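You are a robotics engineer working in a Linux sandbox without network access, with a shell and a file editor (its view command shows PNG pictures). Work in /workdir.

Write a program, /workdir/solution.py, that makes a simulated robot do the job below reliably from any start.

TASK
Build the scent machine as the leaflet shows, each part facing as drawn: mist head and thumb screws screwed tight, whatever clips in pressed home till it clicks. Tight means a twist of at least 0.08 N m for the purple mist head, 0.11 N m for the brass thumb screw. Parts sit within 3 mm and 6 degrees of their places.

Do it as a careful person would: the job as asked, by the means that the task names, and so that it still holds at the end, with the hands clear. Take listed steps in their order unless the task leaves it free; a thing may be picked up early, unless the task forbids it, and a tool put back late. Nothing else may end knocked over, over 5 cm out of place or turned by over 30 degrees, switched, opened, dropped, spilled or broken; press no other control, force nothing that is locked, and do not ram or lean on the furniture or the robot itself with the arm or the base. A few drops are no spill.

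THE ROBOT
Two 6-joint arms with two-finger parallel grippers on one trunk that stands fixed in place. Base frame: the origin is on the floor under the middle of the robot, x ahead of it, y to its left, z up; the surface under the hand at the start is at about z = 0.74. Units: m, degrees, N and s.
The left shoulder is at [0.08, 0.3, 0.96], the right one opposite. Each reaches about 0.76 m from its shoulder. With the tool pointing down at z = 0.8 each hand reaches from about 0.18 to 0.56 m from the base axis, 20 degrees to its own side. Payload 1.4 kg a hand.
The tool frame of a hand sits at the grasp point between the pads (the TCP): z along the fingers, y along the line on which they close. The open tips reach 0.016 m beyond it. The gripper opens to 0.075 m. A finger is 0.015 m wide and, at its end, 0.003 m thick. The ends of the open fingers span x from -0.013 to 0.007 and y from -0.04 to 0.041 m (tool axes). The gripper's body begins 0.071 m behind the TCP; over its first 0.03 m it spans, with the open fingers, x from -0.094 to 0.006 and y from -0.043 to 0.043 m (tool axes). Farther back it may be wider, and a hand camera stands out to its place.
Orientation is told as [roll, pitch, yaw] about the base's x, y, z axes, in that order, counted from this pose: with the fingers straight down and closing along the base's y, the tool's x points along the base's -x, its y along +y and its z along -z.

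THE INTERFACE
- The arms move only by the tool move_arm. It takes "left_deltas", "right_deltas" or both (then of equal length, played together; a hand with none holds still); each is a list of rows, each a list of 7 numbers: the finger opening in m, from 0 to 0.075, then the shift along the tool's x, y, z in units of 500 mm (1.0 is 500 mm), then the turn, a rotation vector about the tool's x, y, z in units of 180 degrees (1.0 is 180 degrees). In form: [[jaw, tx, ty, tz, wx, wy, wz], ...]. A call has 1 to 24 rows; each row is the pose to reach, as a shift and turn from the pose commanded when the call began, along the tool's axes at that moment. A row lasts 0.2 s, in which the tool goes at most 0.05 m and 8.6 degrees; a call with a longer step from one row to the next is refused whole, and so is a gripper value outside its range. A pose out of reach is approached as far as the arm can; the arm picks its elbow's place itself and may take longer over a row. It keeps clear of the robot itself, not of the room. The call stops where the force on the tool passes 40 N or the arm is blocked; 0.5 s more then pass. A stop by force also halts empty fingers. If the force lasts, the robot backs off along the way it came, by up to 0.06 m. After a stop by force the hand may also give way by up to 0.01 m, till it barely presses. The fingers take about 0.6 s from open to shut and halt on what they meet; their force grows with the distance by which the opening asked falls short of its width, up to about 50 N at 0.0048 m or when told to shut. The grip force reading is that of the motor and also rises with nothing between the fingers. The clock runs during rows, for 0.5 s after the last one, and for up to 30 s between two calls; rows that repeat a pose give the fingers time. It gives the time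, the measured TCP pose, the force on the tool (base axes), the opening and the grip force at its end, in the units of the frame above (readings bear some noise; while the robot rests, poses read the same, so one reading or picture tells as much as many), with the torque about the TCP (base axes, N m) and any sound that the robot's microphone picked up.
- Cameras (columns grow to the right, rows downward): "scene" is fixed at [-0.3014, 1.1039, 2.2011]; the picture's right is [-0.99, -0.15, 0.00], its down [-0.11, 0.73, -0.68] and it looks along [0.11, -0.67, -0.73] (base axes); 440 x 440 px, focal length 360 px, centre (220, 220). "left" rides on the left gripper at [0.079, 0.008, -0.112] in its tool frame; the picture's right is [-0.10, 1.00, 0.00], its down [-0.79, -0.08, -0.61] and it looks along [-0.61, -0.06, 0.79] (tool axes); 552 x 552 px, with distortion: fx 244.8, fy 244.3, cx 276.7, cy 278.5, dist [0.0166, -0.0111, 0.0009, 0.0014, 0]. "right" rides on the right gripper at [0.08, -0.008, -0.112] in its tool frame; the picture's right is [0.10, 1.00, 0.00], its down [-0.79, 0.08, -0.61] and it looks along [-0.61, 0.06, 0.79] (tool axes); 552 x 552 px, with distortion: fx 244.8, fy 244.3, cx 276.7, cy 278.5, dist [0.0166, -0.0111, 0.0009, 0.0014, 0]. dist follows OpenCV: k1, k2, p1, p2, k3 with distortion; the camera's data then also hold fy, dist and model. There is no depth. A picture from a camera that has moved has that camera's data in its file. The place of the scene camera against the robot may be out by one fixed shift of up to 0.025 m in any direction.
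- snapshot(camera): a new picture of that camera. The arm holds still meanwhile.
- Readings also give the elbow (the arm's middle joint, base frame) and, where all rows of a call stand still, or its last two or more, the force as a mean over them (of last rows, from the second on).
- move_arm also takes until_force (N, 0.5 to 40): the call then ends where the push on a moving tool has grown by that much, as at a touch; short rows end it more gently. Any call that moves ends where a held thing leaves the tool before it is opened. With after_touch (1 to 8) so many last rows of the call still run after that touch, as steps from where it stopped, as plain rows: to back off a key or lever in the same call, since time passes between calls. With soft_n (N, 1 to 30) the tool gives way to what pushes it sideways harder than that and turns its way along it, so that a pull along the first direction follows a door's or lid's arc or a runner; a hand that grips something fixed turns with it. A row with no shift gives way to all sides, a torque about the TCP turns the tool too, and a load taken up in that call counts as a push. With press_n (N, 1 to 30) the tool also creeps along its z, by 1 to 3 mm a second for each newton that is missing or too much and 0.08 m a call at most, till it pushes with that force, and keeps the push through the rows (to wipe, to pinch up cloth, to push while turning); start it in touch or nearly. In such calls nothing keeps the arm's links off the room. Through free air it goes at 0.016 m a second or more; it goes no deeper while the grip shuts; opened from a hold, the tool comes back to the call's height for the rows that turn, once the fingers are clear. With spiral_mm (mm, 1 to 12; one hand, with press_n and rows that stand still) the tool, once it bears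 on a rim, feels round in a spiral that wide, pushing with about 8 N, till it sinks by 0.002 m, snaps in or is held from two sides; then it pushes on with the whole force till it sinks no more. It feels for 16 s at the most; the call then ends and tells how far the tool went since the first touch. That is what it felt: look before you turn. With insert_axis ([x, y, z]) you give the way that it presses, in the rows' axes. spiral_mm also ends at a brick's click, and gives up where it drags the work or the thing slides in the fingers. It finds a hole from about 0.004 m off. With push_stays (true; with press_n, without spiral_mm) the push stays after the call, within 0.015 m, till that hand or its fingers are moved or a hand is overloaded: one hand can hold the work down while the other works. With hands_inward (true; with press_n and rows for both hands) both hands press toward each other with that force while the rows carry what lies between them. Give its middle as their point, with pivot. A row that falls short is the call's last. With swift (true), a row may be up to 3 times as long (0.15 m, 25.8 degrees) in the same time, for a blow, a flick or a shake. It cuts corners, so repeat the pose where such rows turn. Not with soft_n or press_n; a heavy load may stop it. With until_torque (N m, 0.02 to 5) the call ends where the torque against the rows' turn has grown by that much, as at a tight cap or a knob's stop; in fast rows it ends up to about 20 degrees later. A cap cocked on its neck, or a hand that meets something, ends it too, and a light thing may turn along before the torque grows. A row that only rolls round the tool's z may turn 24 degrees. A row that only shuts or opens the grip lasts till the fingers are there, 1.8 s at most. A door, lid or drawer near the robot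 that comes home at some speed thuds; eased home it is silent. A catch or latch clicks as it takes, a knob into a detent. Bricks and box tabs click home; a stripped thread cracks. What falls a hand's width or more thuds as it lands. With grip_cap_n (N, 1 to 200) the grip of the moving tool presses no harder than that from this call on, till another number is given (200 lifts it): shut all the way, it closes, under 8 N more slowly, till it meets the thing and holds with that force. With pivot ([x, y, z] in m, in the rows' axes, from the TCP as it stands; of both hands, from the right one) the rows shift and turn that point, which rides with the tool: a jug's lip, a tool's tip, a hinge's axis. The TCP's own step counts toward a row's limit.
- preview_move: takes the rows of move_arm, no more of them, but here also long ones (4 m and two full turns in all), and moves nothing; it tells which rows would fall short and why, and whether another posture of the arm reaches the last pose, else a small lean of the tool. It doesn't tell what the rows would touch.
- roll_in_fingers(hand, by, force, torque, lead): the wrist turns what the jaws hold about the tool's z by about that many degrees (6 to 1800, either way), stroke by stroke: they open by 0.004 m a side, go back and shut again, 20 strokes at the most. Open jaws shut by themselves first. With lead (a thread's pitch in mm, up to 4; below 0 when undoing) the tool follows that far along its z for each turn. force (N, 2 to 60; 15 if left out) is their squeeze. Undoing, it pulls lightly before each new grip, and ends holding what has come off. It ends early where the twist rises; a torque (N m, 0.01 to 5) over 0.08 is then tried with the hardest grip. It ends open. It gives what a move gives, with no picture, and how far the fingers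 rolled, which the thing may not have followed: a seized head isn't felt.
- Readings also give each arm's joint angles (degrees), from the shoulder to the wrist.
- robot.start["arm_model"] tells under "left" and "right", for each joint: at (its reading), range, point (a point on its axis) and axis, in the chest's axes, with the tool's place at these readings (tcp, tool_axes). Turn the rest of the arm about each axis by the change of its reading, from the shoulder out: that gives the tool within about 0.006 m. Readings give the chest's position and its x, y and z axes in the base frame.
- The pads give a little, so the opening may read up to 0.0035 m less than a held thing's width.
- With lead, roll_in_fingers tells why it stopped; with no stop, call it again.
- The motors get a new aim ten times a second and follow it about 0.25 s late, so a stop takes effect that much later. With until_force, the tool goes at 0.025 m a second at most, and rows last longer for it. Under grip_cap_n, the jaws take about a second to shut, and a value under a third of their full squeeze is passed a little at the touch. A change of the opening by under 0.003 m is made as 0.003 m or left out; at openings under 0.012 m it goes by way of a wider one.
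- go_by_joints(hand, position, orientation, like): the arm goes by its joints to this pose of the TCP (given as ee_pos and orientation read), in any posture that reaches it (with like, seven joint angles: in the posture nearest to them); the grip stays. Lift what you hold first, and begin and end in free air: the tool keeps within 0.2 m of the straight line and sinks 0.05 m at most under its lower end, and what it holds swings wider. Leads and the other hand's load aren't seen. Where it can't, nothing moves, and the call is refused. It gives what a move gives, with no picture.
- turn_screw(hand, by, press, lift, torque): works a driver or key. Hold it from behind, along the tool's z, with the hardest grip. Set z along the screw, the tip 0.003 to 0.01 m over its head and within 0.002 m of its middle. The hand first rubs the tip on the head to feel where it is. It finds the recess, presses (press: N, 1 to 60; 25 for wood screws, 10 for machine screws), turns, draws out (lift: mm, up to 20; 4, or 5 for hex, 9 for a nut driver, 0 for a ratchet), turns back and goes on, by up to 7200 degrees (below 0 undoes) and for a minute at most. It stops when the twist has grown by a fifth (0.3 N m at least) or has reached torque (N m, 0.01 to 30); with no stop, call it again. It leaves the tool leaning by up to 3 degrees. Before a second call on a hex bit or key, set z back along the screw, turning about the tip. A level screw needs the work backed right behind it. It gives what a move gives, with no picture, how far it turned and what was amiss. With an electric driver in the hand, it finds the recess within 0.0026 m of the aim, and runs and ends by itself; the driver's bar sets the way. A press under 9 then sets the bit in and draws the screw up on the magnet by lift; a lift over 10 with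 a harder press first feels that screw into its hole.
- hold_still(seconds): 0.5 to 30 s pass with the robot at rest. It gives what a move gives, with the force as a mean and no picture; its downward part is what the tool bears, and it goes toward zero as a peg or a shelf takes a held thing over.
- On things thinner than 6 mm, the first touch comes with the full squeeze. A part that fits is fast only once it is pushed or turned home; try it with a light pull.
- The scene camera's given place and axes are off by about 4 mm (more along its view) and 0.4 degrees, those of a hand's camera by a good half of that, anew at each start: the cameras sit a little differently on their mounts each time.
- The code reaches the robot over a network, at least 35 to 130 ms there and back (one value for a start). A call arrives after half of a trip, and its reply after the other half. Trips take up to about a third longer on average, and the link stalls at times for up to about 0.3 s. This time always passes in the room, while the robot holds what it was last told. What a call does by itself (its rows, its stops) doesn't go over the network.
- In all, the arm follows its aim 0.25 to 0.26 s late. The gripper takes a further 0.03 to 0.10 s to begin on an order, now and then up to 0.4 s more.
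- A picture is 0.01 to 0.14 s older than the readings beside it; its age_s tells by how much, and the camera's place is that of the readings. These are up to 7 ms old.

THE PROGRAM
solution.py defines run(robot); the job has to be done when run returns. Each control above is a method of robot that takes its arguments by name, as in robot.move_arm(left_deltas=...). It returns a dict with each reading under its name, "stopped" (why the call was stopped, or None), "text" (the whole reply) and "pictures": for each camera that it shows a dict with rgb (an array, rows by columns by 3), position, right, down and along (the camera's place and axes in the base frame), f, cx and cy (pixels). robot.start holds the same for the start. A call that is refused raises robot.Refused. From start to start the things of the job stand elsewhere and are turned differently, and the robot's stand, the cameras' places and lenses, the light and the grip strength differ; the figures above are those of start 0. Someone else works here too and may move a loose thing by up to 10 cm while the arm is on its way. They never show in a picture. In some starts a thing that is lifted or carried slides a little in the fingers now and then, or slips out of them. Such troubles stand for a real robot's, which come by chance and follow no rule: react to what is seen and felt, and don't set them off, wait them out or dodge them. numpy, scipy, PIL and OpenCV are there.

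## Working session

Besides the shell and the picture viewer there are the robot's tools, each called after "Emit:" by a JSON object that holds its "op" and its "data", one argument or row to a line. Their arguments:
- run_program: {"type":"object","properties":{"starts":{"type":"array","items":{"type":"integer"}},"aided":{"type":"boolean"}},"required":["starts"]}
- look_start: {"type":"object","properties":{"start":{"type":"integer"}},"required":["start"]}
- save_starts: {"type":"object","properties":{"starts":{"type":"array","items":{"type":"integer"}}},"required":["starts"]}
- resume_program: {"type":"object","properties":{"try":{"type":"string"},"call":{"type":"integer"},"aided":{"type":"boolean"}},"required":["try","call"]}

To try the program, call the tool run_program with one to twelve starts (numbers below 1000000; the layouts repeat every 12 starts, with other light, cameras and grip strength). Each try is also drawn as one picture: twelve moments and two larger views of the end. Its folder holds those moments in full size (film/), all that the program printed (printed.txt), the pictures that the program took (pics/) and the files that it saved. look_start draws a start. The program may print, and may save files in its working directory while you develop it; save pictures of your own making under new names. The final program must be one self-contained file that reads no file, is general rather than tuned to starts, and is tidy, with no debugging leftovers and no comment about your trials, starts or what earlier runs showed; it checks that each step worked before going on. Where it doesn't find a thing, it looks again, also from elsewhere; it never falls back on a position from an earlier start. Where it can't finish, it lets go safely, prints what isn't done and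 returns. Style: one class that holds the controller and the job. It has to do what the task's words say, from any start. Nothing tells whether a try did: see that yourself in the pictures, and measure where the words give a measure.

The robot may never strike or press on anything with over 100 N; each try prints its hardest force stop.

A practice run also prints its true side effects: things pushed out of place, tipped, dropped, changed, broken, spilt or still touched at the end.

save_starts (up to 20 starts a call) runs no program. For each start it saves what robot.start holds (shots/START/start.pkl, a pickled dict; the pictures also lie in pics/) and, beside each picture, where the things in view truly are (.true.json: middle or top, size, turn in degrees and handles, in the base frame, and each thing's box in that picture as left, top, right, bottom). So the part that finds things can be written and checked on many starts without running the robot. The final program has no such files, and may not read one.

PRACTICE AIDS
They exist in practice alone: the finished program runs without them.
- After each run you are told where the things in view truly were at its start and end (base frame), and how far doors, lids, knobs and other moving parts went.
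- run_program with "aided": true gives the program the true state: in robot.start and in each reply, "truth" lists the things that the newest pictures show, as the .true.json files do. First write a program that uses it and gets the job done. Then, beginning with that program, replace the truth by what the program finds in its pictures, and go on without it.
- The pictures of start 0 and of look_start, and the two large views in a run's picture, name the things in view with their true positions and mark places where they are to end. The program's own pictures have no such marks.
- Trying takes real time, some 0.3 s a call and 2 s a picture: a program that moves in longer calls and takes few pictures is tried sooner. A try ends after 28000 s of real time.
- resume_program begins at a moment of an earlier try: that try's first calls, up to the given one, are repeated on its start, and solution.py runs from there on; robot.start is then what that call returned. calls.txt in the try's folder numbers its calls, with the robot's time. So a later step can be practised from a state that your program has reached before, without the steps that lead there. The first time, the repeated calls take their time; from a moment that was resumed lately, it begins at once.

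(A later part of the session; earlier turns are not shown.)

```bash
cd /workdir; cat src/q_handle.py
```

```text
    # ------------------------------------------------------------ planning a grasp

    def strain(self, hand, T, rise=45, least=3.0):
        """A price for how awkward each tool pose is for the arm; infinite with less room than that to its limits."""
        (q, spare), (_, above) = (joints_for(hand, self.errors[hand], at(z=lift) @ T) for lift in (0, rise))
        spare, tilt = np.minimum(spare, above), slope(-T[..., :3, 2])
        price = (tilt / 45) ** 2 + 0.12 * np.maximum(12 - spare, 0) + (np.maximum(48 - q[..., 2], 0) / 12) ** 2
        return np.where((spare > least) & (tilt < 72 - 2 * least), price, np.inf)

    def offers(self, hand, part, poses, margins, prices=0.0, upright=0.0, askew=((0, 0),), rise=45, give=0.0, blind=0.0):
        """For each grasp on a part at one of these poses: the lowest price, with its pose, tool pose and opening.

        margins: the room beside each pad and its price. askew: by how much the fingers may lean
        and swivel against the part, which turns into line as they shut. blind: the price for
        not having the part in sight on the way.
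        """
        grasps, room, (lean, swivel) = grasps_of(part.kind), self.room(part), np.transpose(askew)
        T = poses[:, None, None] @ grasps.poses @ (at(z=8 - np.abs(lean) / 6) @ about("x", lean))[:, None]
        T[..., :3, :3] = about("z", swivel)[:, None, :3, :3] @ T[..., :3, :3]
        T = (T @ at(z=-8)).reshape(-1, len(grasps.poses), 4, 4)
        prices = (np.ones(len(poses)) * prices)[:, None] + np.abs(lean) / 6 + np.abs(swivel) / 8
        cost = np.array([self.strain(hand, row, rise) for row in T])
        cost += prices.reshape(-1, 1) + upright * slope(-T[..., :3, 2]) / 45
        angle = np.radians(np.tile(np.abs(swivel), len(poses)))[:, None]
        widths, every = (grasps.widths + 14 * np.sin(angle)) / np.cos(angle), np.arange(len(grasps.poses))
        best = SimpleNamespace(cost=every + np.inf, row=every * 0, jaw=every * 0.0)
        for row in np.argsort(cost, 0)[:np.isfinite(cost).sum(0).max()]:
            for margin, extra in margins:
                g = np.flatnonzero(cost[row, every] + extra < best.cost - 0.1)
                jaw = np.minimum(widths[row[g], g] + 2 * margin, JAW_OPEN)
                total = cost[row[g], g] + extra + crowding(room, T[row[g], g], jaw, give)
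                free = np.isfinite(total)
                total[free] += crowding(room, T[row[g], g][free] @ at(z=-APPROACH), jaw[free])
                total += blind * (gap_over(room[1], apply(T[row[g], g], SIGHT_LINE)) < 0)
                better = total < best.cost[g]
                g = g[better]
                best.cost[g], best.row[g], best.jaw[g] = total[better], row[g], jaw[better]
        best.pose, best.tool = poses[best.row // len(askew)], T[best.row, every]
        return best

    def ways_to_take(self, part, bold):
        """Each hand's offers for a part where it lies; bold ones come closer to other things, and askew."""
        turns, light = part.turns, part.kind not in HEAVY
        leans = (0, -12, 12) if light and len(turns) <= 8 else (0,)
        swivels = (0, -15, 15, -30, 30) if light and bold else (0,)
        margins = [(8, 0), (4, 0.8)] + [(2.5, 2.5)] * bold
        askew, upright = list(product(leans, swivels)), 3 * (part.kind in STUBBY)
        return {hand: self.offers(hand, part, part.T @ turns, margins, 0.0, upright, askew, give=3 * bold, blind=2.5 * light)
                for hand in SIDE}

    def reach_to_meet(self, hand, T):
        """The least room to the joint limits on a hand's way to each of these meeting poses."""
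        return np.min([joints_for(hand, self.errors[hand], pose)[1] for pose in (T, *way_to_meet(hand, T, 2))], 0)

    def meeting(self, giver, poses, part, grasps, widths):
        """The giver's best pose, of these, for both hands to have their grasps on a part; None if there is none."""
        taker, relief = OTHER[giver], np.maximum(self.room(part)[12], HEADROOM)
        pairs = np.stack([poses, poses @ inv(grasps[0]) @ grasps[1]], 1)
        wrists = apply(pairs, -WRIST_TO_TCP[None])[..., 0, 1]
        pairs = pairs[SIDE[giver] * (wrists[:, 0] - wrists[:, 1]) > 150]
        spare = np.minimum(self.reach_to_meet(giver, pairs[:, 0]), self.reach_to_meet(taker, pairs[:, 1]))
        price = pairs[:, 0, 2, 3] / 150 - np.minimum(spare, 22) / 10
        for k in np.flatnonzero(spare > 7)[np.argsort(price[spare > 7])[:30]]:
            gaps = []
            for n, hand in enumerate((giver, taker)):
                way, jaw = way_to_meet(hand, pairs[k, n], 6), min(widths[n] + 14, JAW_OPEN)
                points = apply(way, np.concatenate(hand_points(jaw, 3)))
                gaps += [gap_over(relief, points).min() - 20,
                         hands_apart(inv(pairs[k, 1 - n]) @ way, widths[1 - n], jaw).min() - 6,
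                         -depth_in(part.shape, apply(grasps[n] @ inv(pairs[k, n]), points)).max() - 4]
            if min(gaps) > 0:
                return pairs[k, 0]
        return None

    def plan_handover(self, giver, part, held, first, second):
        """The cheapest way to pass a part on, from one of the grasps held (prices: first) to any (prices: second)."""
        grasps, turns = grasps_of(part.kind), part.turns[::1 + len(part.turns) // 12]
        a, b, s = (k.ravel() for k in np.meshgrid(np.argsort(first)[:70], np.argsort(second)[:120], range(len(turns))))
        relative = inv(held.poses)[a] @ turns[s] @ grasps.poses[b]
        cost = first[a] + second[b] + np.where(relative[:, 2, 2] < 0.3, 0, np.inf)
        poses = meeting_poses(giver)
        poses = poses[self.reach_to_meet(giver, poses) > 7]
        order = np.argsort(cost)[:min(np.isfinite(cost).sum(), 6000)]
        for k in (order[start:start + 300] for start in range(0, len(order), 300)):
            gap = np.min([hands_apart(relative[k], held.widths[a[k]] + u, grasps.widths[b[k]] + v)
                          for u, v in ((0, 14), (10, 0))], 0)
            cost[k] += np.where(gap > 2.5, 0.3 * np.maximum(6 - gap, 0), np.inf)
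            for j in k[np.argsort(cost[k])[:min((gap > 2.5).sum(), 12)]]:
                pair = held.poses[a[j]], turns[s[j]] @ grasps.poses[b[j]]
                T = self.meeting(giver, poses, part, pair, (held.widths[a[j]], grasps.widths[b[j]]))
                if T is not None:
                    return SimpleNamespace(cost=cost[j], first=a[j], second=b[j], turn=turns[s[j]], T=T)
        return None

    # ------------------------------------------------------------ picking up and letting go

    def steer(self, hand, T, step=6.0):
        """Moves the tool straight to T, allowing for how far it trails its command just now."""
        goal = self.command(hand, T, np.clip(self.trail(hand) - self.sag[hand], -2, 2))
        self.play(hand, stepped(self.aim[hand], goal, step, min(step / 2, 7)))

    def settle(self, hand, T, tolerance, tries=3):
        """Nudges the tool till it is at T."""
        for _ in range(tries):
            off = step_between(self.tool(hand), T)
            if norm(off * [1, 1, 0.3, 0.3, 0.3, 0.5]) < tolerance:
                break
            self.steer(hand, T, 3.0)
        self.note("settled", step_between(T, self.tool(hand)))  #DBG

    def shut(self, hand, part, width, force):
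        """Shuts the fingers on a part, and checks that they stop at its width."""
        self.set_jaw(hand, 0, grip_cap_n=force)
        if not max(width - 4.5, EMPTY) < self.opening(hand) < width + 2.5:
            raise Trouble("the fingers shut to %.0f mm on the %s" % (self.opening(hand), part.kind))

    def fit_held(self, hand, views, slide, swing):
        """Fits the held part in views of it, where it may have slid and swung about that much since it was gripped."""
        part, camera = self.held[hand], views[-1].T
        tool, views = camera @ inv(self.mount[hand]), [SimpleNamespace(**dict(vars(view), T=camera)) for view in views]
        T, slid = tool @ part.gripped, slide > 2
        cov = carried(spread([slide, 0.4 + 0.2 * slid, slide], [0.8 + 0.7 * slid, swing, 0.8 + 0.7 * slid]), tool, T[:3, 3])
        if slid or part.kind in FAINT:  # distance is judged worst
            depth = np.r_[unit(T[:3, 3] - camera[:3, 3]), 0, 0, 0] / (part.shape.radius / 14 if slid else 0.5)
            cov = inv(inv(cov) + np.outer(depth, depth))
        fit = self.refit(part, views, T, cov) if slid else self.judge(part, views, tool @ part.grip, cov, T)
        fit.grip, fit.slid = inv(tool) @ fit.T, slid
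        self.note("held", part.kind, slide, swing, fit.merit, fit.support, step_between(part.gripped, fit.grip))  #DBG
        return fit

    def see_held(self, hand, view, free=True):
        """How the held part lies in the fingers; a hand that is free takes a second picture if it seems to have moved."""
        part = self.held[hand]
        swings, views = part.touched or part.kind in ("card", *HEAVY), [view]
        rest = 1.3, 2.5 if swings else 0.8
        still, swung = self.fit_held(hand, views, *rest), self.fit_held(hand, views, 4, 12)
        doubt = swung.merit > still.merit + 0.12
        if doubt and free:  # against another background
            self.play(hand, at(z=[12, 24]) @ self.aim[hand])
            part.views = [self.view_from(hand)]
            self.play(hand, at(z=[-12, -24]) @ self.aim[hand])
            views = part.views + views
            swung = self.fit_held(hand, views, 4, 12)
        if part.views:
            still = self.fit_held(hand, part.views[-2:] + [view], *rest)
        if doubt:
            swung.merit -= 0.02 if swings else 0.12
            moved = max(swung, self.fit_held(hand, views, 4, 1.5), key=lambda fit: fit.merit)
            if moved.merit > max(still.merit + 0.14, LIKELY) and moved.support > still.support + 0.04:
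                return moved
        return still

    def check_held(self, hand, view):
        """Refines the grip on the held part by a view, and makes sure that it is still there."""
        part = self.held[hand]
        if self.opening(hand) < max(part.width - 4.5, EMPTY):
            raise Trouble("the %s has slipped out" % part.kind)
        fit = self.see_held(hand, view)
        self.note("HELD", part.kind, "slid" * fit.slid, fit.merit, step_between(part.gripped, fit.grip))  #DBG
        self.picture(view, part, fit.T, "held")  #DBG
        part.views.append(view)
        part.unseen = 0 if fit.merit > 0.4 else part.unseen + 1
        if part.unseen > 1:
            raise Trouble("the %s is not in the fingers as it should be" % part.kind)
        if not part.unseen:
            part.grip, part.gripped = fit.grip, fit.grip if fit.slid else part.gripped
        part.T = view.T @ inv(self.mount[hand]) @ part.grip

    def close_in(self, hand, part, grasp, g, view, cov):
        """From just short of a part: fits it once more, moves in to the grasp number g and shuts the fingers."""
        grasps, fit = grasps_of(part.kind), self.refit(part, [view], part.T, cov)
        self.note("before", part.kind, fit.merit, fit.support, step_between(part.T, fit.T))  #DBG
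        self.picture(view, part, fit.T, "before")  #DBG
        if fit.merit > POSSIBLE + 0.05:
            part.T = fit.T
        elif in_sight(view, apply(part.T, hull_points(part.kind)), self.others(part)).mean() > 0.4 or self.together:
            raise Trouble("the %s is not where it was" % part.kind)
        target = part.T @ grasp
        for short in (22, 4):
            self.steer(hand, target @ at(z=-short))
        self.steer(hand, target, 3.0)
        self.settle(hand, target, 1.0)
        off = step_between(np.eye(4), inv(target) @ self.tool(hand))
        self.shut(hand, part, grasps.widths[g], 200 if part.kind in HEAVY else 45)
        self.held = dict.fromkeys(SIDE) | {hand: part}
        part.grip = part.gripped = inv(grasps.poses[g] @ nudged(np.eye(4), off * [1, 0, 1, 0, 1, 0]))
        part.width, part.views, part.touched, part.unseen = grasps.widths[g], [], False, 0

    def lift_out(self, hand, rise):
        """Lifts the held part straight up, but leaves it in the machine if it is stuck there."""
        start, part = self.tool(hand), self.held[hand]
        inside = part.kind not in HEAVY and beside_chassis(self.chassis.T, part) < 0
        self.slide(hand, at(z=rise) @ start, 5.0)
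        self.note("rose", rise, (self.tool(hand) - start)[2, 3])  #DBG
        if inside and (self.tool(hand) - start)[2, 3] < rise - 14:
            self.slide(hand, start, 5.0)
            self.let_go(hand, part.width + 10)
            raise Trouble("the %s is stuck" % part.kind)

    def pick(self, hand, part, offer, g):
        """Takes a part by the grasp number g of an offer."""
        part.T = part.home = offer.pose[g]
        self.travel(hand, offer.tool[g] @ at(z=-APPROACH), offer.jaw[g])
        self.close_in(hand, part, inv(part.T) @ offer.tool[g], g, self.look(hand, part), spread([2.5, 2.5, 0.8], [1.5, 1.5, 3]))
        self.clicks, raised = 0, at(z=25) @ self.tool(hand)
        self.lift_out(hand, 25)
        for _ in range(2 * (part.kind in HEAVY)):
            self.sag[hand] = self.trail(hand)
            self.slide(hand, raised, 5.0)
        self.check_held(hand, self.view_from(hand))

    def hand_over(self, giver, part, prices):
        """Passes a part to the other hand, whose grasps have these prices; gives the number of the new grasp."""
        taker, grasps, width = OTHER[giver], grasps_of(part.kind), part.width
        held = SimpleNamespace(poses=inv(part.grip)[None], widths=np.array([width]))
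        plan = self.plan_handover(giver, part, held, np.zeros(1), prices)
        if plan is None:
            raise Trouble("the %s cannot be handed over as it is held" % part.kind)
        grasp = plan.turn @ grasps.poses[plan.second]
        self.note("handover", plan.cost, plan.T[:3, 3], plan.T[:3, 2], (plan.T @ part.grip @ grasp)[:3, 2], grasps.widths[plan.second])  #DBG
        self.travel(giver, way_to_meet(giver, plan.T, 2)[1])
        self.together = True
        self.travel(taker, way_to_meet(taker, plan.T @ part.grip @ grasp, 2)[1], grasps.widths[plan.second] + 14)
        self.slide(giver, plan.T, 12.0)
        self.check_held(giver, self.view_from(giver))
        self.slide(taker, way_to_meet(taker, part.T @ grasp, 2)[0], 12.0)
        view = self.view_from(taker)
        part.T = part.T @ plan.turn
        self.close_in(taker, part, grasps.poses[plan.second], plan.second, view, spread(3, 2))
        self.withdraw(giver, width + 10)
        self.check_held(taker, self.view_from(taker))
        return plan.second

    def withdraw(self, hand, jaw):
        """Opens the fingers that far and draws them back, away from the other hand if that is near."""
        self.set_jaw(hand, jaw)
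        if self.together:
            for T in way_to_meet(hand, self.tool(hand), 2):
                self.slide(hand, T, 10.0)
            self.together = False
            self.park(hand)
        else:
            self.slide(hand, self.tool(hand) @ at(z=-APPROACH), 6.0)

    def let_go(self, hand, jaw):
        part, self.held[hand], self.sag[hand] = self.held[hand], None, np.zeros(6)
        part.T = self.tool(hand) @ part.grip
        self.relax(hand, 1.5)
        self.withdraw(hand, jaw)

    def touch_down(self, hand):
        """Lowers the tool straight, till it or what it holds bears lightly on something."""
        goal, heights = self.tool(hand), [np.inf, np.inf]
        if self.held[hand]:
            self.held[hand].views, self.held[hand].touched = [], True
        while len(heights) < 40:
            heights.append(self.tool(hand)[2, 3])
            if heights[-3] - heights[-1] < 4.5:
                return
            goal[2, 3] = heights[-1] - 6
            self.steer(hand, goal, 3.5)

    def bear_down(self, hand, start, force, point):
        """Presses straight down with a point of the tool, which is kept over its pose at the start."""
        T = at(z=(self.tool(hand) - start)[2, 3]) @ start
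        self.lean(hand, np.array([T] * 6), force - np.array([6, 4, 2, 0, 0, 0]), point)
        self.note("bear", force, step_between(start, self.tool(hand)))  #DBG

    def free_spots(self, part, near, within):
        """Flat spots with room for a part, about that near a point, priced; a tray is best, as nothing rolls off it."""
        relief, inland = self.room(part)[1][::4, ::4], 4 * distance_transform_edt(self.table[::4, ::4])
        room = 4 * np.maximum(*(distance_transform_edt(relief == level) for level in (0, TRAY_FLOOR))) - part.shape.radius
        free = (room > min(3, 30 - part.shape.radius)) & (inland > part.shape.radius + 30)
        spots = np.c_[np.argwhere(free) * 4 + MAP_CORNER, relief[free]]
        prices = (norm(spots[:, :2] - near, axis=1) / within - spots[:, 2] / 8
                  + np.maximum(30 - room[free], 0) / 8 + 0.5 * self.rng.random(len(spots)))
        prices += np.interp((np.abs(apply(inv(self.stand), spots)[:, :2]) - [115, 67.5]).max(1) - part.shape.radius,
                            (ELBOW_ROOM, ELBOW_ROOM + 1, 70), (10, 1.5, 0))
        chosen = []
        while len(chosen) < 20 and np.isfinite(prices).any():
            chosen.append(np.r_[spots[prices.argmin()], prices.min()])
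            prices[norm(spots - chosen[-1][:3], axis=1) < 35] = np.inf
        return np.reshape(chosen, (-1, 4))

    def resting_places(self, hand, part):
        """Tool poses in which the held part lies on a free spot or, failing that, where it came from, priced."""
        home = (part.home @ inv(part.grip))[None]
        if part.kind in HEAVY:
            return home, np.zeros(1)
        spots, alike = self.free_spots(part, [440, SIDE[hand] * 230], 120), part.turns[::1 + len(part.turns) // 20]
        turns = np.r_[(RESTING[part.kind][:, None] @ alike).reshape(-1, 4, 4), (DOWN @ part.grip)[None]]
        lift = -apply(turns, part.shape.corners)[..., 2].min(1)
        T = at(z=lift) @ turns @ inv(part.grip)
        prices = np.r_[np.arange(len(turns) - 1) // len(alike), 6] + np.ptp(apply(turns, part.shape.corners)[..., 2], 1) / 24
        dip = np.maximum(-apply(T, np.concatenate(hand_points(part.width + 10)))[..., 2].min(1), 0)
        T = at(*spots[:, :3].T)[:, None, None] @ ROUND[::2, None] @ at(z=dip) @ T
        prices = np.broadcast_to(spots[:, 3, None, None] + prices + dip, T.shape[:3]).ravel()
        T = T.reshape(-1, 4, 4)
        clear = gap_over(self.room()[5], apply(T @ part.grip, hull_points(part.kind))) > -1
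        return np.r_[T[clear], home], np.r_[prices[clear], 15]

    def put_down(self, hand, poses=None):
        """Lays what a hand holds on a free spot, or down at one of these poses."""
        part = self.held[hand]
        T, prices = self.resting_places(hand, part) if poses is None else (poses @ inv(part.grip), 0.0)
        cost, jaw = prices + self.strain(hand, T), min(part.width + 10, JAW_OPEN)
        order = np.argsort(cost)[:np.isfinite(cost).sum()]
        for k in (order[start:start + 500] for start in range(0, len(order), 500)):
            total = cost[k] + crowding(self.room(), at(z=2) @ T[k], jaw)
            if np.isfinite(total).any():
                self.note("put down", total.min(), (T[k[total.argmin()]] @ part.grip)[:3, 3])  #DBG
                self.travel(hand, at(z=16) @ T[k[total.argmin()]])
                break
        self.touch_down(hand)
        self.let_go(hand, jaw)

    def recover(self):
        """After a mishap: brings the hands into free air, lays down what they hold and finds the machine again."""
        for hand in sorted(SIDE, key=lambda hand: self.held[hand] is not None):
            part = self.held[hand]
            self.relax(hand)
            if part:
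                self.set_jaw(hand, 0)
                part.width = self.opening(hand) + 1
            if part and self.opening(hand) < EMPTY:
                part.T = self.tool(hand) @ part.grip
                part.T[2, 3] = height(self.room()[1], part.T[:3, 3]) + 10 * (part.kind not in HEAVY)
                part, self.held[hand], self.sag[hand] = None, None, np.zeros(6)
            if part and self.clicks:
                self.let_go(hand, part.width + 10)
            elif part:
                self.lift_out(hand, 30)
                self.put_down(hand)
            elif not self.parked[hand]:
                self.withdraw(hand, self.opening(hand) + 10)
        if not self.machine_known:
            self.locate_large(self.base())

    # ------------------------------------------------------------ the chassis

    def stand_price(self, T):
        """A price for how far the arms must reach with the chassis at each pose, and how the cover gets onto it."""
        price, covering = 0.0, np.full(len(T), 40.0)
        for step, part in zip((step for step in STEPS if step.kind != "cover"), self.parts):
            far = {hand: norm((T @ step.place)[:, :2, 3] - [SHOULDER_X, s * SHOULDER_Y], axis=1) for hand, s in SIDE.items()}
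            side, nearer = "left" if part.T is None or part.T[1, 3] > self.chassis.T[1, 3] else "right", np.minimum(*far.values())
            direct, passed = ((np.maximum(way - 440, 0) / 90) ** 2 for way in (far[side], nearer))
            price += np.minimum(direct, passed + 1.5) + 40 * step.twist * (np.maximum(nearer - 450, 0) / 30) ** 2
        grasps, step = grasps_of("cover"), next(step for step in STEPS if step.kind == "cover")
        for hand in SIDE:
            first = grasps.prices + self.strain(hand, self.cover.T @ grasps.poses)
            for g in np.flatnonzero(first < 1.5):
                tool = T @ step.place @ grasps.poses[g]
                covering = np.minimum(covering, first[g] + self.strain(hand, tool, step.rim + 45))
        return price + covering

    def stands(self):
        """Places for the chassis, one for each way that it may face, priced by reach and by the parts in the way."""
        x, y = np.mgrid[370:560:10, -200:201:10].reshape(2, -1)
        taken, inland = self.room(self.chassis, *self.parts)[12], distance_transform_edt(self.table)
        best = []
        for yaw in range(-180, 180, 15):
            T = at(x, y) @ about("z", yaw)
            edge = height(inland, apply(T, FOOT)).min(1)
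            free = (height(taken, apply(T, FOOT)).max(1) == 0) & (edge > 8)
            if free.any():
                T, price = T[free], self.stand_price(T[free]) + np.maximum(2 - edge[free] / 25, 0)
                for part in self.others(*self.large.values()):
                    price += np.interp(beside_chassis(T, part), (ELBOW_ROOM, ELBOW_ROOM + 1, 70), (5, 1.5, 0))
                best.append((T[price.argmin()], price.min()))
        return map(np.array, zip(*best, (self.chassis.T, 1e3)))

    def set_aside(self, part):
        """Takes a loose part in any way and lays it on a free spot."""
        self.locate(part)
        here, prices = self.ways_to_take(part, True), grasps_of(part.kind).prices
        hand = min(SIDE, key=lambda hand: (prices + here[hand].cost).min())
        if not np.isfinite(here[hand].cost.min()):
            raise Trouble("there is no way to take the " + part.kind)
        self.pick(hand, part, here[hand], (prices + here[hand].cost).argmin())
        self.put_down(hand)

    def plan_stand(self):
        """The cheapest way to bring the chassis to where both arms reach it well; None if it may stay."""
        chassis, plans = self.chassis, []
        stands, prices = self.stands()
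        self.note("stand", self.stand_price(chassis.T[None]), prices.min())  #DBG
        propped = gap_over(widened(self.room(chassis)[1], -4), apply(chassis.T, FOOT)) < -3
        for hand in SIDE if propped or self.stand_price(chassis.T[None])[0] > prices.min() + 2 else ():
            here = self.offers(hand, chassis, chassis.T[None], [(9, 0)])
            there = self.offers(hand, chassis, stands, [(6, 0)], 2 * prices)
            total = grasps_of("chassis").prices + here.cost + there.cost
            g = total.argmin()
            if np.isfinite(total[g]):
                plans.append(SimpleNamespace(cost=total[g], hand=hand, here=here, g=g, stand=there.pose[g]))
        return min(plans, key=lambda plan: plan.cost, default=None)

    def bring_chassis(self):
        """Moves the chassis within easy reach, once the parts that lie in its way are set aside."""
        chassis = self.chassis
        for _ in range(3):
            plan = self.plan_stand()
            if plan is None:
                return
            hand, self.stand = plan.hand, plan.stand
            self.note("plan", plan.cost, hand, plan.g, step_between(np.eye(4), plan.stand))  #DBG
            for part in self.others(*self.large.values()):
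                if beside_chassis(plan.stand, part) < ELBOW_ROOM:
                    self.set_aside(part)
            self.machine_known = False
            self.pick(hand, chassis, plan.here, plan.g)
            self.travel(hand, at(z=20) @ plan.stand @ inv(chassis.grip))
            self.touch_down(hand)
            self.let_go(hand, chassis.width + 14)
            self.move_machine(levelled(chassis.T, 0))
            self.register(hand, 6)
            self.machine_known = True
```

```bash
cd /workdir; cat src/n_see.py src/p_survey.py
```

```text
    # ------------------------------------------------------------ looking

    def others(self, *left_out):
        """All things whose place is known, but for these."""
        return [t for t in (*self.large.values(), *self.parts) if t.T is not None and all(t is not u for u in left_out)]

    def snap(self, hand):
        picture = self.robot.snapshot(camera=hand)["pictures"][hand]
        gain = table_gain(picture["rgb"])
        if gain is not None:
            self.gain[hand] = gain
        view = make_view(picture, self.gain[hand], self.tool(hand) @ self.mount[hand])
        view.hand, view.q, view.jaw = hand, self.joints(hand), self.opening(hand)
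        for holder, part in self.held.items():
            if part:
                part.T = self.tool(holder) @ part.grip
                if holder != hand:
                    view.screens = [SimpleNamespace(shape=solid(finger_pieces(part.width), 20), T=self.tool(holder))]
        return view

    def mask_fingers(self, view):
        view.free &= 1 - outline_mask(view, finger_pieces(view.jaw), view.T @ inv(self.mount[view.hand]), 2)

    def fit_mount(self, hand, views):
        """Finds how the camera truly sits on the hand, from the outline of the open fingers."""
        for view in views:
            view.T = self.mount[hand]
        pairs = [(view, solid(finger_pieces(view.jaw, 4)), np.eye(4), []) for view in views]
        for _, shape, _, _ in pairs:
            shape.sharp[:] = False
        fits = [fit_edges(pairs, at(*start), spread(2, 0.25), (6, 4, 3, 2, 1.5, 1.5), np.eye(4))
                for start in ((0, 0, 0), (2, 2, 0), (2, -2, 0), (-2, 2, 0), (-2, -2, 0))]
        best = max(fits, key=lambda fit: fit.support)
        self.mount[hand] = inv(best.T) @ self.mount[hand]
        self.note("mount", hand, best.support, step_between(np.eye(4), best.T))  #DBG

    def place_cameras(self, views):
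        for view in views:
            view.T = true_pose(view.hand, self.errors[view.hand], view.q) @ self.mount[view.hand]

    def sight(self, thing, view, T, doubt):
        """Fits a large thing, believed within about doubt mm of T, in a single view."""
        starts, reaches = [T], (3, 2, 2, 1.5)
        if doubt > 3:
            cov = spread([0.7, 0.7, 0.35], [0.06, 0.06, 0.14]) * doubt ** 2
            tried, scores = climb(partial(likeness, [view], thing.shape), np.array([T] * 4), cov, self.rng, 6)
            starts = tried[np.argsort(-scores)[:2]] if doubt > 10 else [T, tried[scores.argmax()]]
            reaches = (9, 7, 5, 4, 3, 2, 1.5)
        pairs, prior = [(view, thing.shape, np.eye(4), self.others(thing))], spread(doubt, doubt / 5)
        fits = [fit_edges(pairs, start, prior, reaches, T) for start in starts]
        if doubt > 3 and self.table is not None and max(fit.support for fit in fits) < 0.7:
            fits += [fit_edges(pairs, start, prior, (4, 3, 2, 2, 1.5), T)
                     for start in lined_up(view, thing.shape, T, 2 * cov, self.others(thing), self.rng)]
        fit = max(fits, key=lambda fit: fit.support)
        cov = 2 * inv(fit.information + 1e-4 * np.eye(6)) + carried(spread(0.7, 0.12), view.T, T[:3, 3])
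        return SimpleNamespace(thing=thing, hand=view.hand, q=view.q, T=fit.T, seen=inv(view.T) @ fit.T, cov=cov,
                               support=fit.support, count=fit.count)

    def showing(self, thing, T, views):
        """The views that show much of a thing at T, the best first."""
        points = apply(T, thing.shape.points[::7])
        share = [in_sight(v, points, self.others(thing)).mean() for v in views]
        merit = [s / norm(v.T[:3, 3] - T[:3, 3]) for s, v in zip(share, views)]
        return [views[k] for k in np.argsort(merit)[::-1] if share[k] > 0.3]

    def find_large(self, thing, views, doubt):
        """Searches the table for the chassis, the cover, the leaflet or a tray; tells whether it was found."""
        x, y, yaw = (a.ravel() for a in np.mgrid[320:760:25, -540:541:25, -180:180 if thing.kind == "chassis" else 0:15])
        T = at(x + 350 * (thing.kind == "leaflet"), y, TRAY_FLOOR * (thing.kind == "cover")) @ about("z", yaw)
        rest = [without(view, self.others(thing)) for view in views]
        scores, starts = likeness(rest[::2], thing.shape, T), []
        if thing.kind == "fittings tray" and self.cover.T is not None:
            scores[apart(T, self.cover.T)[0] < 200] = -1
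        for _ in range(3):
            starts.append(T[scores.argmax()])
            scores[apart(T, starts[-1])[0] < 120] = -1
        score = partial(likeness, rest, thing.shape)
        starts, scores = climb(score, np.array(starts), spread([14, 14, 0], [0, 0, 7]), self.rng, 6)
        if thing.kind == "leaflet":
            thing.T = starts[scores.argmax()] if scores.max() > 0.25 else None
            return thing.T is not None
        turns = about("z", np.arange(0, 360, 90 if "tray" in thing.kind else 180))
        best, thing.T = 0.0, None

        def try_out(poses, doubt):
            nonlocal best
            shown = self.showing(thing, poses[0], views)[:4]
            for T in poses:
                fits = [self.sight(thing, view, T, doubt) for view in shown]
                merits = [fit.count * max(fit.support - 0.45, 0) for fit in fits]
                self.note("large", thing.kind, T[:2, 3], np.array([f.support for f in fits]), sum(merits))  #DBG
                if sum(merits) > best:
                    best, thing.T = sum(merits), levelled(fits[np.argmax(merits)].T, T[2, 3])

        for start in starts[scores > 0.7 * scores.max()]:
            try_out(start @ turns, doubt)
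        if thing.kind == "parts tray" and self.cover.T is not None:
            try_out([levelled(self.cover.T @ COVER_TO_TRAY, 0)], doubt)
        if thing.T is not None:
            try_out(thing.T @ turns, doubt / 2)
        return thing.T is not None

    def calibrate_arms(self, views):
        """Finds the large things, and from them how far the arms' readings are off."""
        def take(marks, doubt):
            found = [self.sight(t, view, t.T, doubt) for t in marks for view in self.showing(t, t.T, views)]
            self.note("sight", np.array([s.support for s in found]))  #DBG
            return [s for s in found if s.support > max(0.5, 0.72 * max(s.support for s in found))]

        sightings = []
        for thing in self.large.values():
            doubt = 7 if sightings else 20
            if self.find_large(thing, views, doubt) and thing.kind in LANDMARKS:
                sightings += take([thing], doubt)
                if sightings:
                    self.errors = calibrate(self.errors, sightings, self.mount)
                    self.place_cameras(views)
        self.marks = [thing for thing in self.others() if thing.kind in LANDMARKS]
        sightings = take(self.marks, 2)
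        if sightings:
            self.errors = calibrate(self.errors, sightings, self.mount)
            self.place_cameras(views)
        for view in views:
            self.anchor(view)

    def ground(self, *left_out):
        """What loose parts may rest on."""
        relief = relief_of(t for t in self.others(*left_out) if t.kind != "leaflet")
        return SimpleNamespace(relief=relief, wide=widened(relief, 2), narrow=widened(relief, -3))

    def find_table(self, views):
        """Outlines the table top."""
        points = np.stack(np.broadcast_arrays(*np.mgrid[200:900:10, -780:781:10], 0), -1)
        votes, weights = 0.0, 0.4
        for view in views:
            pixels = project(view, points)[0]
            weight = pick_pixels(view.free, pixels)
            votes += weight * colour_table()[pick_pixels(view.codes, pixels), COLOUR_INDEX["table"]]
            weights += weight
        top = cv2.morphologyEx((votes / weights > 0.5).astype("u1"), cv2.MORPH_OPEN, np.ones((3, 3)))
        corners = np.concatenate([points[top > 0]] + [apply(t.T, t.shape.corners) for t in self.marks])
        self.table = np.zeros(MAP_SIZE, "u1")
        cv2.fillConvexPoly(self.table, cv2.convexHull((corners[:, :2] - MAP_CORNER)[:, ::-1].astype("i4")), 1)

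    def seeing(self, point, views, part, count=5):
        """The nearest views that have a point in sight."""
        others = self.others(part)
        around = point + np.array([(0, 0, 4), (12, 0, 4), (-12, 0, 4), (0, 12, 4), (0, -12, 4)])
        views = sorted(views, key=lambda view: norm(view.T[:3, 3] - point))
        return list(islice((view for view in views if in_sight(view, around, others).mean() > 0.5), count))

    def judge(self, part, views, T, cov, prior=None):
        """Fits a part's edges, starting at T, and rates the result by edges and colours together."""
        others = [t for t in self.others(part) if apart(t.T, T)[0] < t.shape.radius + 150]
        pairs = [(view, part.shape, np.eye(4), others) for view in views]
        fit = fit_edges(pairs, T, cov, prior=prior, slack=0.2 if views[0].T is views[-1].T else 0.8)
        fit.likeness = likeness(views, part.shape, fit.T[None], others)[0]
        fit.merit = fit.support + min(0.6 * fit.likeness, 0.6 * fit.support + 0.1)
        return fit

    def refit(self, part, views, T, cov):
        """The best of several fits of a part that is believed at T with this covariance."""
        def surprise(poses):
            off = step_between(T, poses)
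            return 0.006 * (off @ inv(cov) * off).sum(-1)

        coloured = climb(lambda poses: likeness(views, part.shape, poses) - surprise(poses),
                         np.array([T] * 3), cov, self.rng, 6)[0]
        drawn = nudged(T, self.rng.multivariate_normal(np.zeros(6), cov, 6))
        fits = [self.judge(part, views, start, cov, T) for start in (T, *coloured, *drawn)]
        return max(fits, key=lambda fit: fit.merit - surprise(fit.T))

    def fit_about(self, part, views, point, ground):
        """The resting pose in which a part best explains what the views show around a point of its colour."""
        def score(T):
            return likeness(views, part.shape, T) - 0.03 * unrest(ground, part.kind, T)

        def best_of(turns, count, cov, rounds):
            turns = np.repeat(turns, 1 + 300 // len(turns), 0)
            within = self.rng.normal(size=(len(turns), 3)) * (1 + 0.3 * np.abs(part.shape.corners).max(0))
            T = at(*point) @ turns @ at(*(within - colour_middle(part.shape)).T)
            for _ in range(2):
                T = at(*np.outer(-ray / ray[2], np.clip(gap_over(ground.narrow, apply(T, hull)), -25, 25))) @ T
            return climb(score, T[np.argsort(-score(T))[:count]], cov, self.rng, rounds, 20)

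        def tried(T, cov):
            fit = self.judge(part, views, T, cov)
            fit.merit -= 0.03 * unrest(ground, part.kind, fit.T)
            fit.rank = fit.merit - oddness(part.kind, fit.T)
            return fit

        ray = unit(np.sum([unit(view.T[:3, 3] - point) for view in views], 0) + [0, 0, 0.3])
        hull, yaws, far = hull_points(part.kind), about("z", np.arange(0, 360, 10)), 1 + part.shape.radius / 8
        square = [best_of(yaws @ turn, 4, spread([far, far, 1], [0, 0, 10]), 5) for turn in RESTING[part.kind]]
        top = max(scores.max() for _, scores in square)
        if top < 0.06:
            return None
        turns = nudged(np.eye(4), np.c_[np.zeros((900, 3)), Rotation.random(900, self.rng).as_rotvec(True)])
        T, scores = best_of(turns, 8, spread([4, 4, 3], 14), 4)
        T = np.r_[T, [poses[scores.argmax()] for poses, scores in square]]
        T, scores = climb(score, T, spread(2, 8), self.rng, 5, 24)
        flat, free = spread([3, 3, 1.5], [1, 1, 8]), spread([3, 3, 2], 8)
        fits = [tried(T[k], free) for k in np.argsort(-scores)[:4]]
        fits += [tried(poses[k], flat) for n, (poses, scores) in enumerate(square)
                 for k in np.argsort(-scores)[:2] if scores[k] > 0.6 * top or n == 0]
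        if part.kind == "nozzle":
            fits.append(tried(at(*point[:2], height(ground.narrow, point) + 9.5), flat))
        best = max(fits, key=lambda fit: fit.rank)
        if best.merit > 0.4:
            starts = nudged(best.T, np.outer([0, 0, 0, 90, 180, 270], [0, 0, 0, 0, 0, 1]))
            starts = np.r_[starts[3:], at(z=[-4, -8, -12]) @ best.T,
                           climb(score, starts, spread([far, far, 2], [3, 3, 8]), self.rng, 6, 30)[0]]
            fits += [tried(T, spread([3, 3, 2], 5)) for T in starts]
        return max(fits, key=lambda fit: fit.rank)

    def search(self, parts, views, ruled_out):
        """Searches the views for parts whose place is not known, the most striking colours first."""
        grid = np.stack(np.mgrid[260:820:4, -700:700:4], -1)
        ground = self.ground()
        heights = height(ground.narrow, grid)[..., None] + np.array([7.0, 18, 31, 43])
        points = np.stack(np.broadcast_arrays(grid[..., :1], grid[..., 1:], heights), -1).astype("f4")
        inside = height(widened(self.table, 6), grid)[..., None]
        boards = [t for t in self.others() if t.kind == "leaflet"]
        views = [without(view, boards) for view in views]
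        bulky, spots = [t for t in self.others() if t.kind in HEAVY], []
        for view in views:
            pixels, depth = project(view, points)
            spots.append((pixel_index(view.free, pixels), (1e5 / np.maximum(depth, 200) ** 2).astype("f2"),
                          np.float32(0.3) + np.float32(0.7) * without(view, bulky).free))
        for kind in sorted({part.kind for part in parts}, key=list(SHAPES).index):
            wanted, colour = [part for part in parts if part.kind == kind], main_colour(SHAPES[kind])
            rest = [without(view, self.others(), CONFUSED.get(colour, [colour])) for view in views]
            votes, weights = 0.0, 1.0
            for view, (k, weight, open_ground) in zip(rest, spots):
                weight = weight * view.free.take(k)
                votes, weights = votes + weight * (signs_of(kind, view) * open_ground).take(k), weights + weight
            blur = 0.3 if kind == "nozzle" else min(SHAPES[kind].radius / 20, 1.5)
            votes = cv2.GaussianBlur((votes / weights).astype("f4"), (0, 0), blur) * inside
            found, ground = [], self.ground()
            for _ in range(len(wanted) + 11):
                k = np.unravel_index(votes.argmax(), votes.shape)
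                if votes[k] < 0.04 or sum(fit.merit > SURE for fit in found) >= len(wanted):
                    break
                point, shown, vote = points[k].astype(float), self.seeing(points[k], rest, wanted[0]), votes[k]
                self.note("vote", votes[k])  #DBG
                votes[norm(grid - point[:2], axis=-1) < 18] = 0
                fit = self.fit_about(wanted[0], shown, point, ground) if shown else None
                self.note("spot", kind, point, len(shown), fit and (fit.T[:3, 3], round(fit.support, 2), round(fit.likeness, 2)))  #DBG
                known = [other.T for other in found] + [T for what, T in ruled_out if what == kind]
                if fit and fit.merit > POSSIBLE and all(apart(fit.T, T)[0] > 10 for T in known):
                    fit.T, fit.rank = right_way_up(kind, shown, fit.T), fit.rank + vote / 2
                    found.append(fit)
                    near = (norm(grid - fit.T[:2, 3], axis=-1) < 70) & (fit.merit > LIKELY)
                    near[near] = (depth_in(SHAPES[kind], apply(inv(fit.T), points[near])) > -8).any(-1)
                    votes[near] = 0
                    if len(wanted) > 1 and fit.merit > LIKELY:
                        rest = [without(view, [SimpleNamespace(shape=SHAPES[kind], T=fit.T)]) for view in rest]
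            for part, fit in zip(wanted, sorted(found, key=lambda fit: -fit.rank)):
                part.T, part.merit = fit.T, fit.merit
                part.fit = fit  #DBG

    def anchor(self, view):
        """Corrects a view's pose by the things that stand still; gives the correction."""
        tool = view.T @ inv(self.mount[view.hand])
        pairs = [(view, t.shape, inv(tool) @ t.T, self.others(t)) for t in self.marks]
        fit = fit_edges(pairs, tool, spread(1.2, 0.25), (4, 3, 2, 1.5))
        correction = tool @ inv(fit.T) if fit.support > 0.45 and fit.count > 80 else np.eye(4)
        view.T = correction @ view.T
        self.note("anchor", view.hand, fit.support, fit.count, step_between(tool, correction @ tool))  #DBG
        return correction

    def note(self, *words):  #DBG
        pass  #DBG
    def picture(self, *words):  #DBG
        pass  #DBG
    def save(self, *words):  #DBG
        pass  #DBG
    def true(self, *words):  #DBG
        pass  #DBG


    # ------------------------------------------------------------ finding things

    def overview(self, lift):
        """Pictures of the whole table from well above it."""
        views = []
        for hand in SIDE:
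            for x, y, z, yaw, pitch in OVERVIEW:
                self.travel(hand, hand_pose(hand, x, y, z + lift, yaw, pitch), JAW_OPEN)
                views.append(self.snap(hand))
        return views

    def sweep(self, spots, earlier=()):
        """Close views of many spots on the table, from other sides than the earlier ones."""
        views = []
        for side in sorted(SIDE, key=self.parked.get):
            for x, y in sorted((s for s in spots if (s[1] > 0) == (side == "left")), key=lambda s: (abs(s[1]), s[0])):
                point = np.array([x, y, 0.0])
                point[2] = 10 + height(self.room()[1], point)
                if height(self.table, point) and point[2] < 130:
                    near = [view for view in (*earlier, *views) if norm(view.point - point) < 200]
                    for view in self.look_at(point, near, 175):
                        view.point = point
                        views.append(view)
        return views

    def take_stock(self):
        """Finds the large things, calibrates the arms on them and finds the parts."""
        for hand in SIDE:
            self.parked[hand] = self.go_to(hand, parking_pose(hand))
        views = self.overview(0)
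        for hand in SIDE:
            self.fit_mount(hand, [view for view in views if view.hand == hand][::2])
        for lift in (25, -15, None):
            self.place_cameras(views)
            for view in views:
                self.mask_fingers(view)
            self.calibrate_arms(views)
            if len(self.marks) == len(LANDMARKS) and self.cover.T is not None or lift is None:
                break
            views += self.overview(lift)
        if self.chassis.T is None or self.cover.T is None:
            raise Trouble("the chassis or the cover is not to be seen")
        self.find_table(views)
        close = self.sweep(WHOLE_TABLE)
        self.marks = [thing for thing in self.marks if thing is not self.chassis]
        self.views = views + close  #DBG
        self.save("stock")  #DBG
        self.hunt(self.parts, views, close, SURE)
        if any(part.T is None for part in self.parts):
            close += self.sweep(np.add(WHOLE_TABLE, (-30, 65)), close)
            self.hunt(self.parts, views, close, SURE)

    def hunt(self, parts, views, close, sure):
        """Searches for those parts that are missing, and adds close views of each find that is not that sure."""
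        ruled_out = []
        for _ in range(3):
            missing = [part for part in parts if part.T is None]
            if missing and (views or close):
                self.search(missing, [*views, *close], ruled_out)
            doubtful = [(part, part.T) for part in missing if part.T is not None and part.merit < sure]
            for part, T in doubtful:
                close += self.examine(part)
                ruled_out += [(part.kind, T)] * (part.T is None)
            if not doubtful:
                return

    def examine(self, part):
        """Takes close views of a part from several sides and gives them; forgets its pose if it is not there."""
        views, point = [], apply(part.T, colour_middle(part.shape)[None])[0]
        for _ in range(4 if part.kind == "bridge" else 2):
            for view in self.look_at(point, views, 150, part):
                view.point = point
                views.append(view)
        if not views:
            part.T = None
            return views
        colour, ground = main_colour(part.shape), self.ground(part)
        rest = [without(view, self.others(part), CONFUSED.get(colour, [colour])) for view in views]
        fits = [self.refit(part, views, part.T, spread([3, 3, 1.5], 4)), self.fit_about(part, rest, point, ground)]
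        self.note("examine", part.kind, [(round(f.merit, 2), round(f.support, 2), step_between(part.T, f.T)) for f in fits if f])  #DBG
        fit = fits[1] if fits[1] and fits[1].rank > fits[0].merit - oddness(part.kind, fits[0].T) - 0.04 else fits[0]
        plain = [without(view, self.others(part)) for view in views] if colour == "brown" else views
        fit.T = right_way_up(part.kind, plain, fit.T, part.T[:3, 2])
        for view in views: self.picture(view, part, fit.T, "examine")  #DBG
        part.merit = fit.merit - 0.1 * min(sum(apart(fit.T, T)[0] < 10 for T in part.tries), 3)
        part.T = fit.T if part.merit > LIKELY else None
        return views

    def locate(self, part):
        """Makes sure where a loose part is, searching ever farther afield if it is not where it was."""
        rounds, views = [WHOLE_TABLE, np.add(WHOLE_TABLE, (-30, 65))], []
        if part.T is not None:
            ring = apply(about("z", np.arange(0, 360, 60)), np.array([[100.0, 0, 0]]))[:, 0]
            rounds = [[], (part.T[:3, 3] + ring)[:, :2]] + rounds
            views += self.examine(part)
        for spots in rounds:
            if part.T is None:
                views += self.sweep(spots, views)
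                self.hunt([part], [], views, np.inf)
        if part.T is None:
            part.tries = []
            raise Trouble("the %s is not to be found" % part.kind)
        part.turns = SYMMETRY[part.kind]
        if part.kind in LOOK_ALIKE and part.T[2, 2] > 0.9:
            part.turns = part.turns[part.turns[:, 2, 2] > 0.9]

    def move_machine(self, T):
        """Notes where the chassis is, with all that is in it."""
        for thing in (self.chassis, self.cover, *self.parts):
            if thing.place is not None:
                thing.T = None if T is None else T @ thing.place

    def base(self):
        """What shows best where the machine is."""
        return self.chassis if self.cover.place is None else self.cover

    def locate_large(self, thing):
        """Makes sure where the chassis or the cover is, and searches the table for it if it has been moved."""
        last, views = thing.T, []
        for _ in range(2):
            views += self.look_at(last[:3, 3] + [0, 0, 0.7 * thing.shape.corners[:, 2].max()], views, 230, thing)
        seen = max((self.sight(thing, view, last, 7) for view in views), key=lambda s: s.support, default=None)
        self.note("large", thing.kind, seen and (seen.support, step_between(last, seen.T)))  #DBG
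        if seen and seen.support > 0.55:
            thing.T = seen.T
        else:
            views += self.overview(20)
            for view in views:
                self.mask_fingers(view)
            if thing.place is not None:
                self.move_machine(None)
            if not self.find_large(thing, views, 10):
                thing.T = last
        if thing.place is not None:
            self.move_machine(levelled(thing.T @ inv(thing.place), 0))
        self.machine_known |= thing is self.base()

    def register(self, hand, doubt=1.0):
        """A view from where the hand is, by which the machine's place is set as this arm finds it."""
        view, base = self.view_from(hand), self.base()
        seen = self.sight(base, view, base.T, doubt)
        for wider in (6, 12):
            if seen.support < 0.55:
                seen = max(seen, self.sight(base, view, base.T, wider), key=lambda seen: seen.support)
        self.note("register", doubt, seen.support, seen.count, step_between(base.T, seen.T))  #DBG
        if seen.support < 0.49:
            self.picture(view, base, seen.T, "lost")  #DBG
            self.machine_known = False
            raise Trouble("the machine is not where it was")
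        level = levelled(seen.T, base.T[2, 3])
        self.drift[hand], view.T = (level @ inv(seen.T) @ T for T in (self.drift[hand], view.T))
        self.move_machine(level @ inv(base.place))
        return view
```

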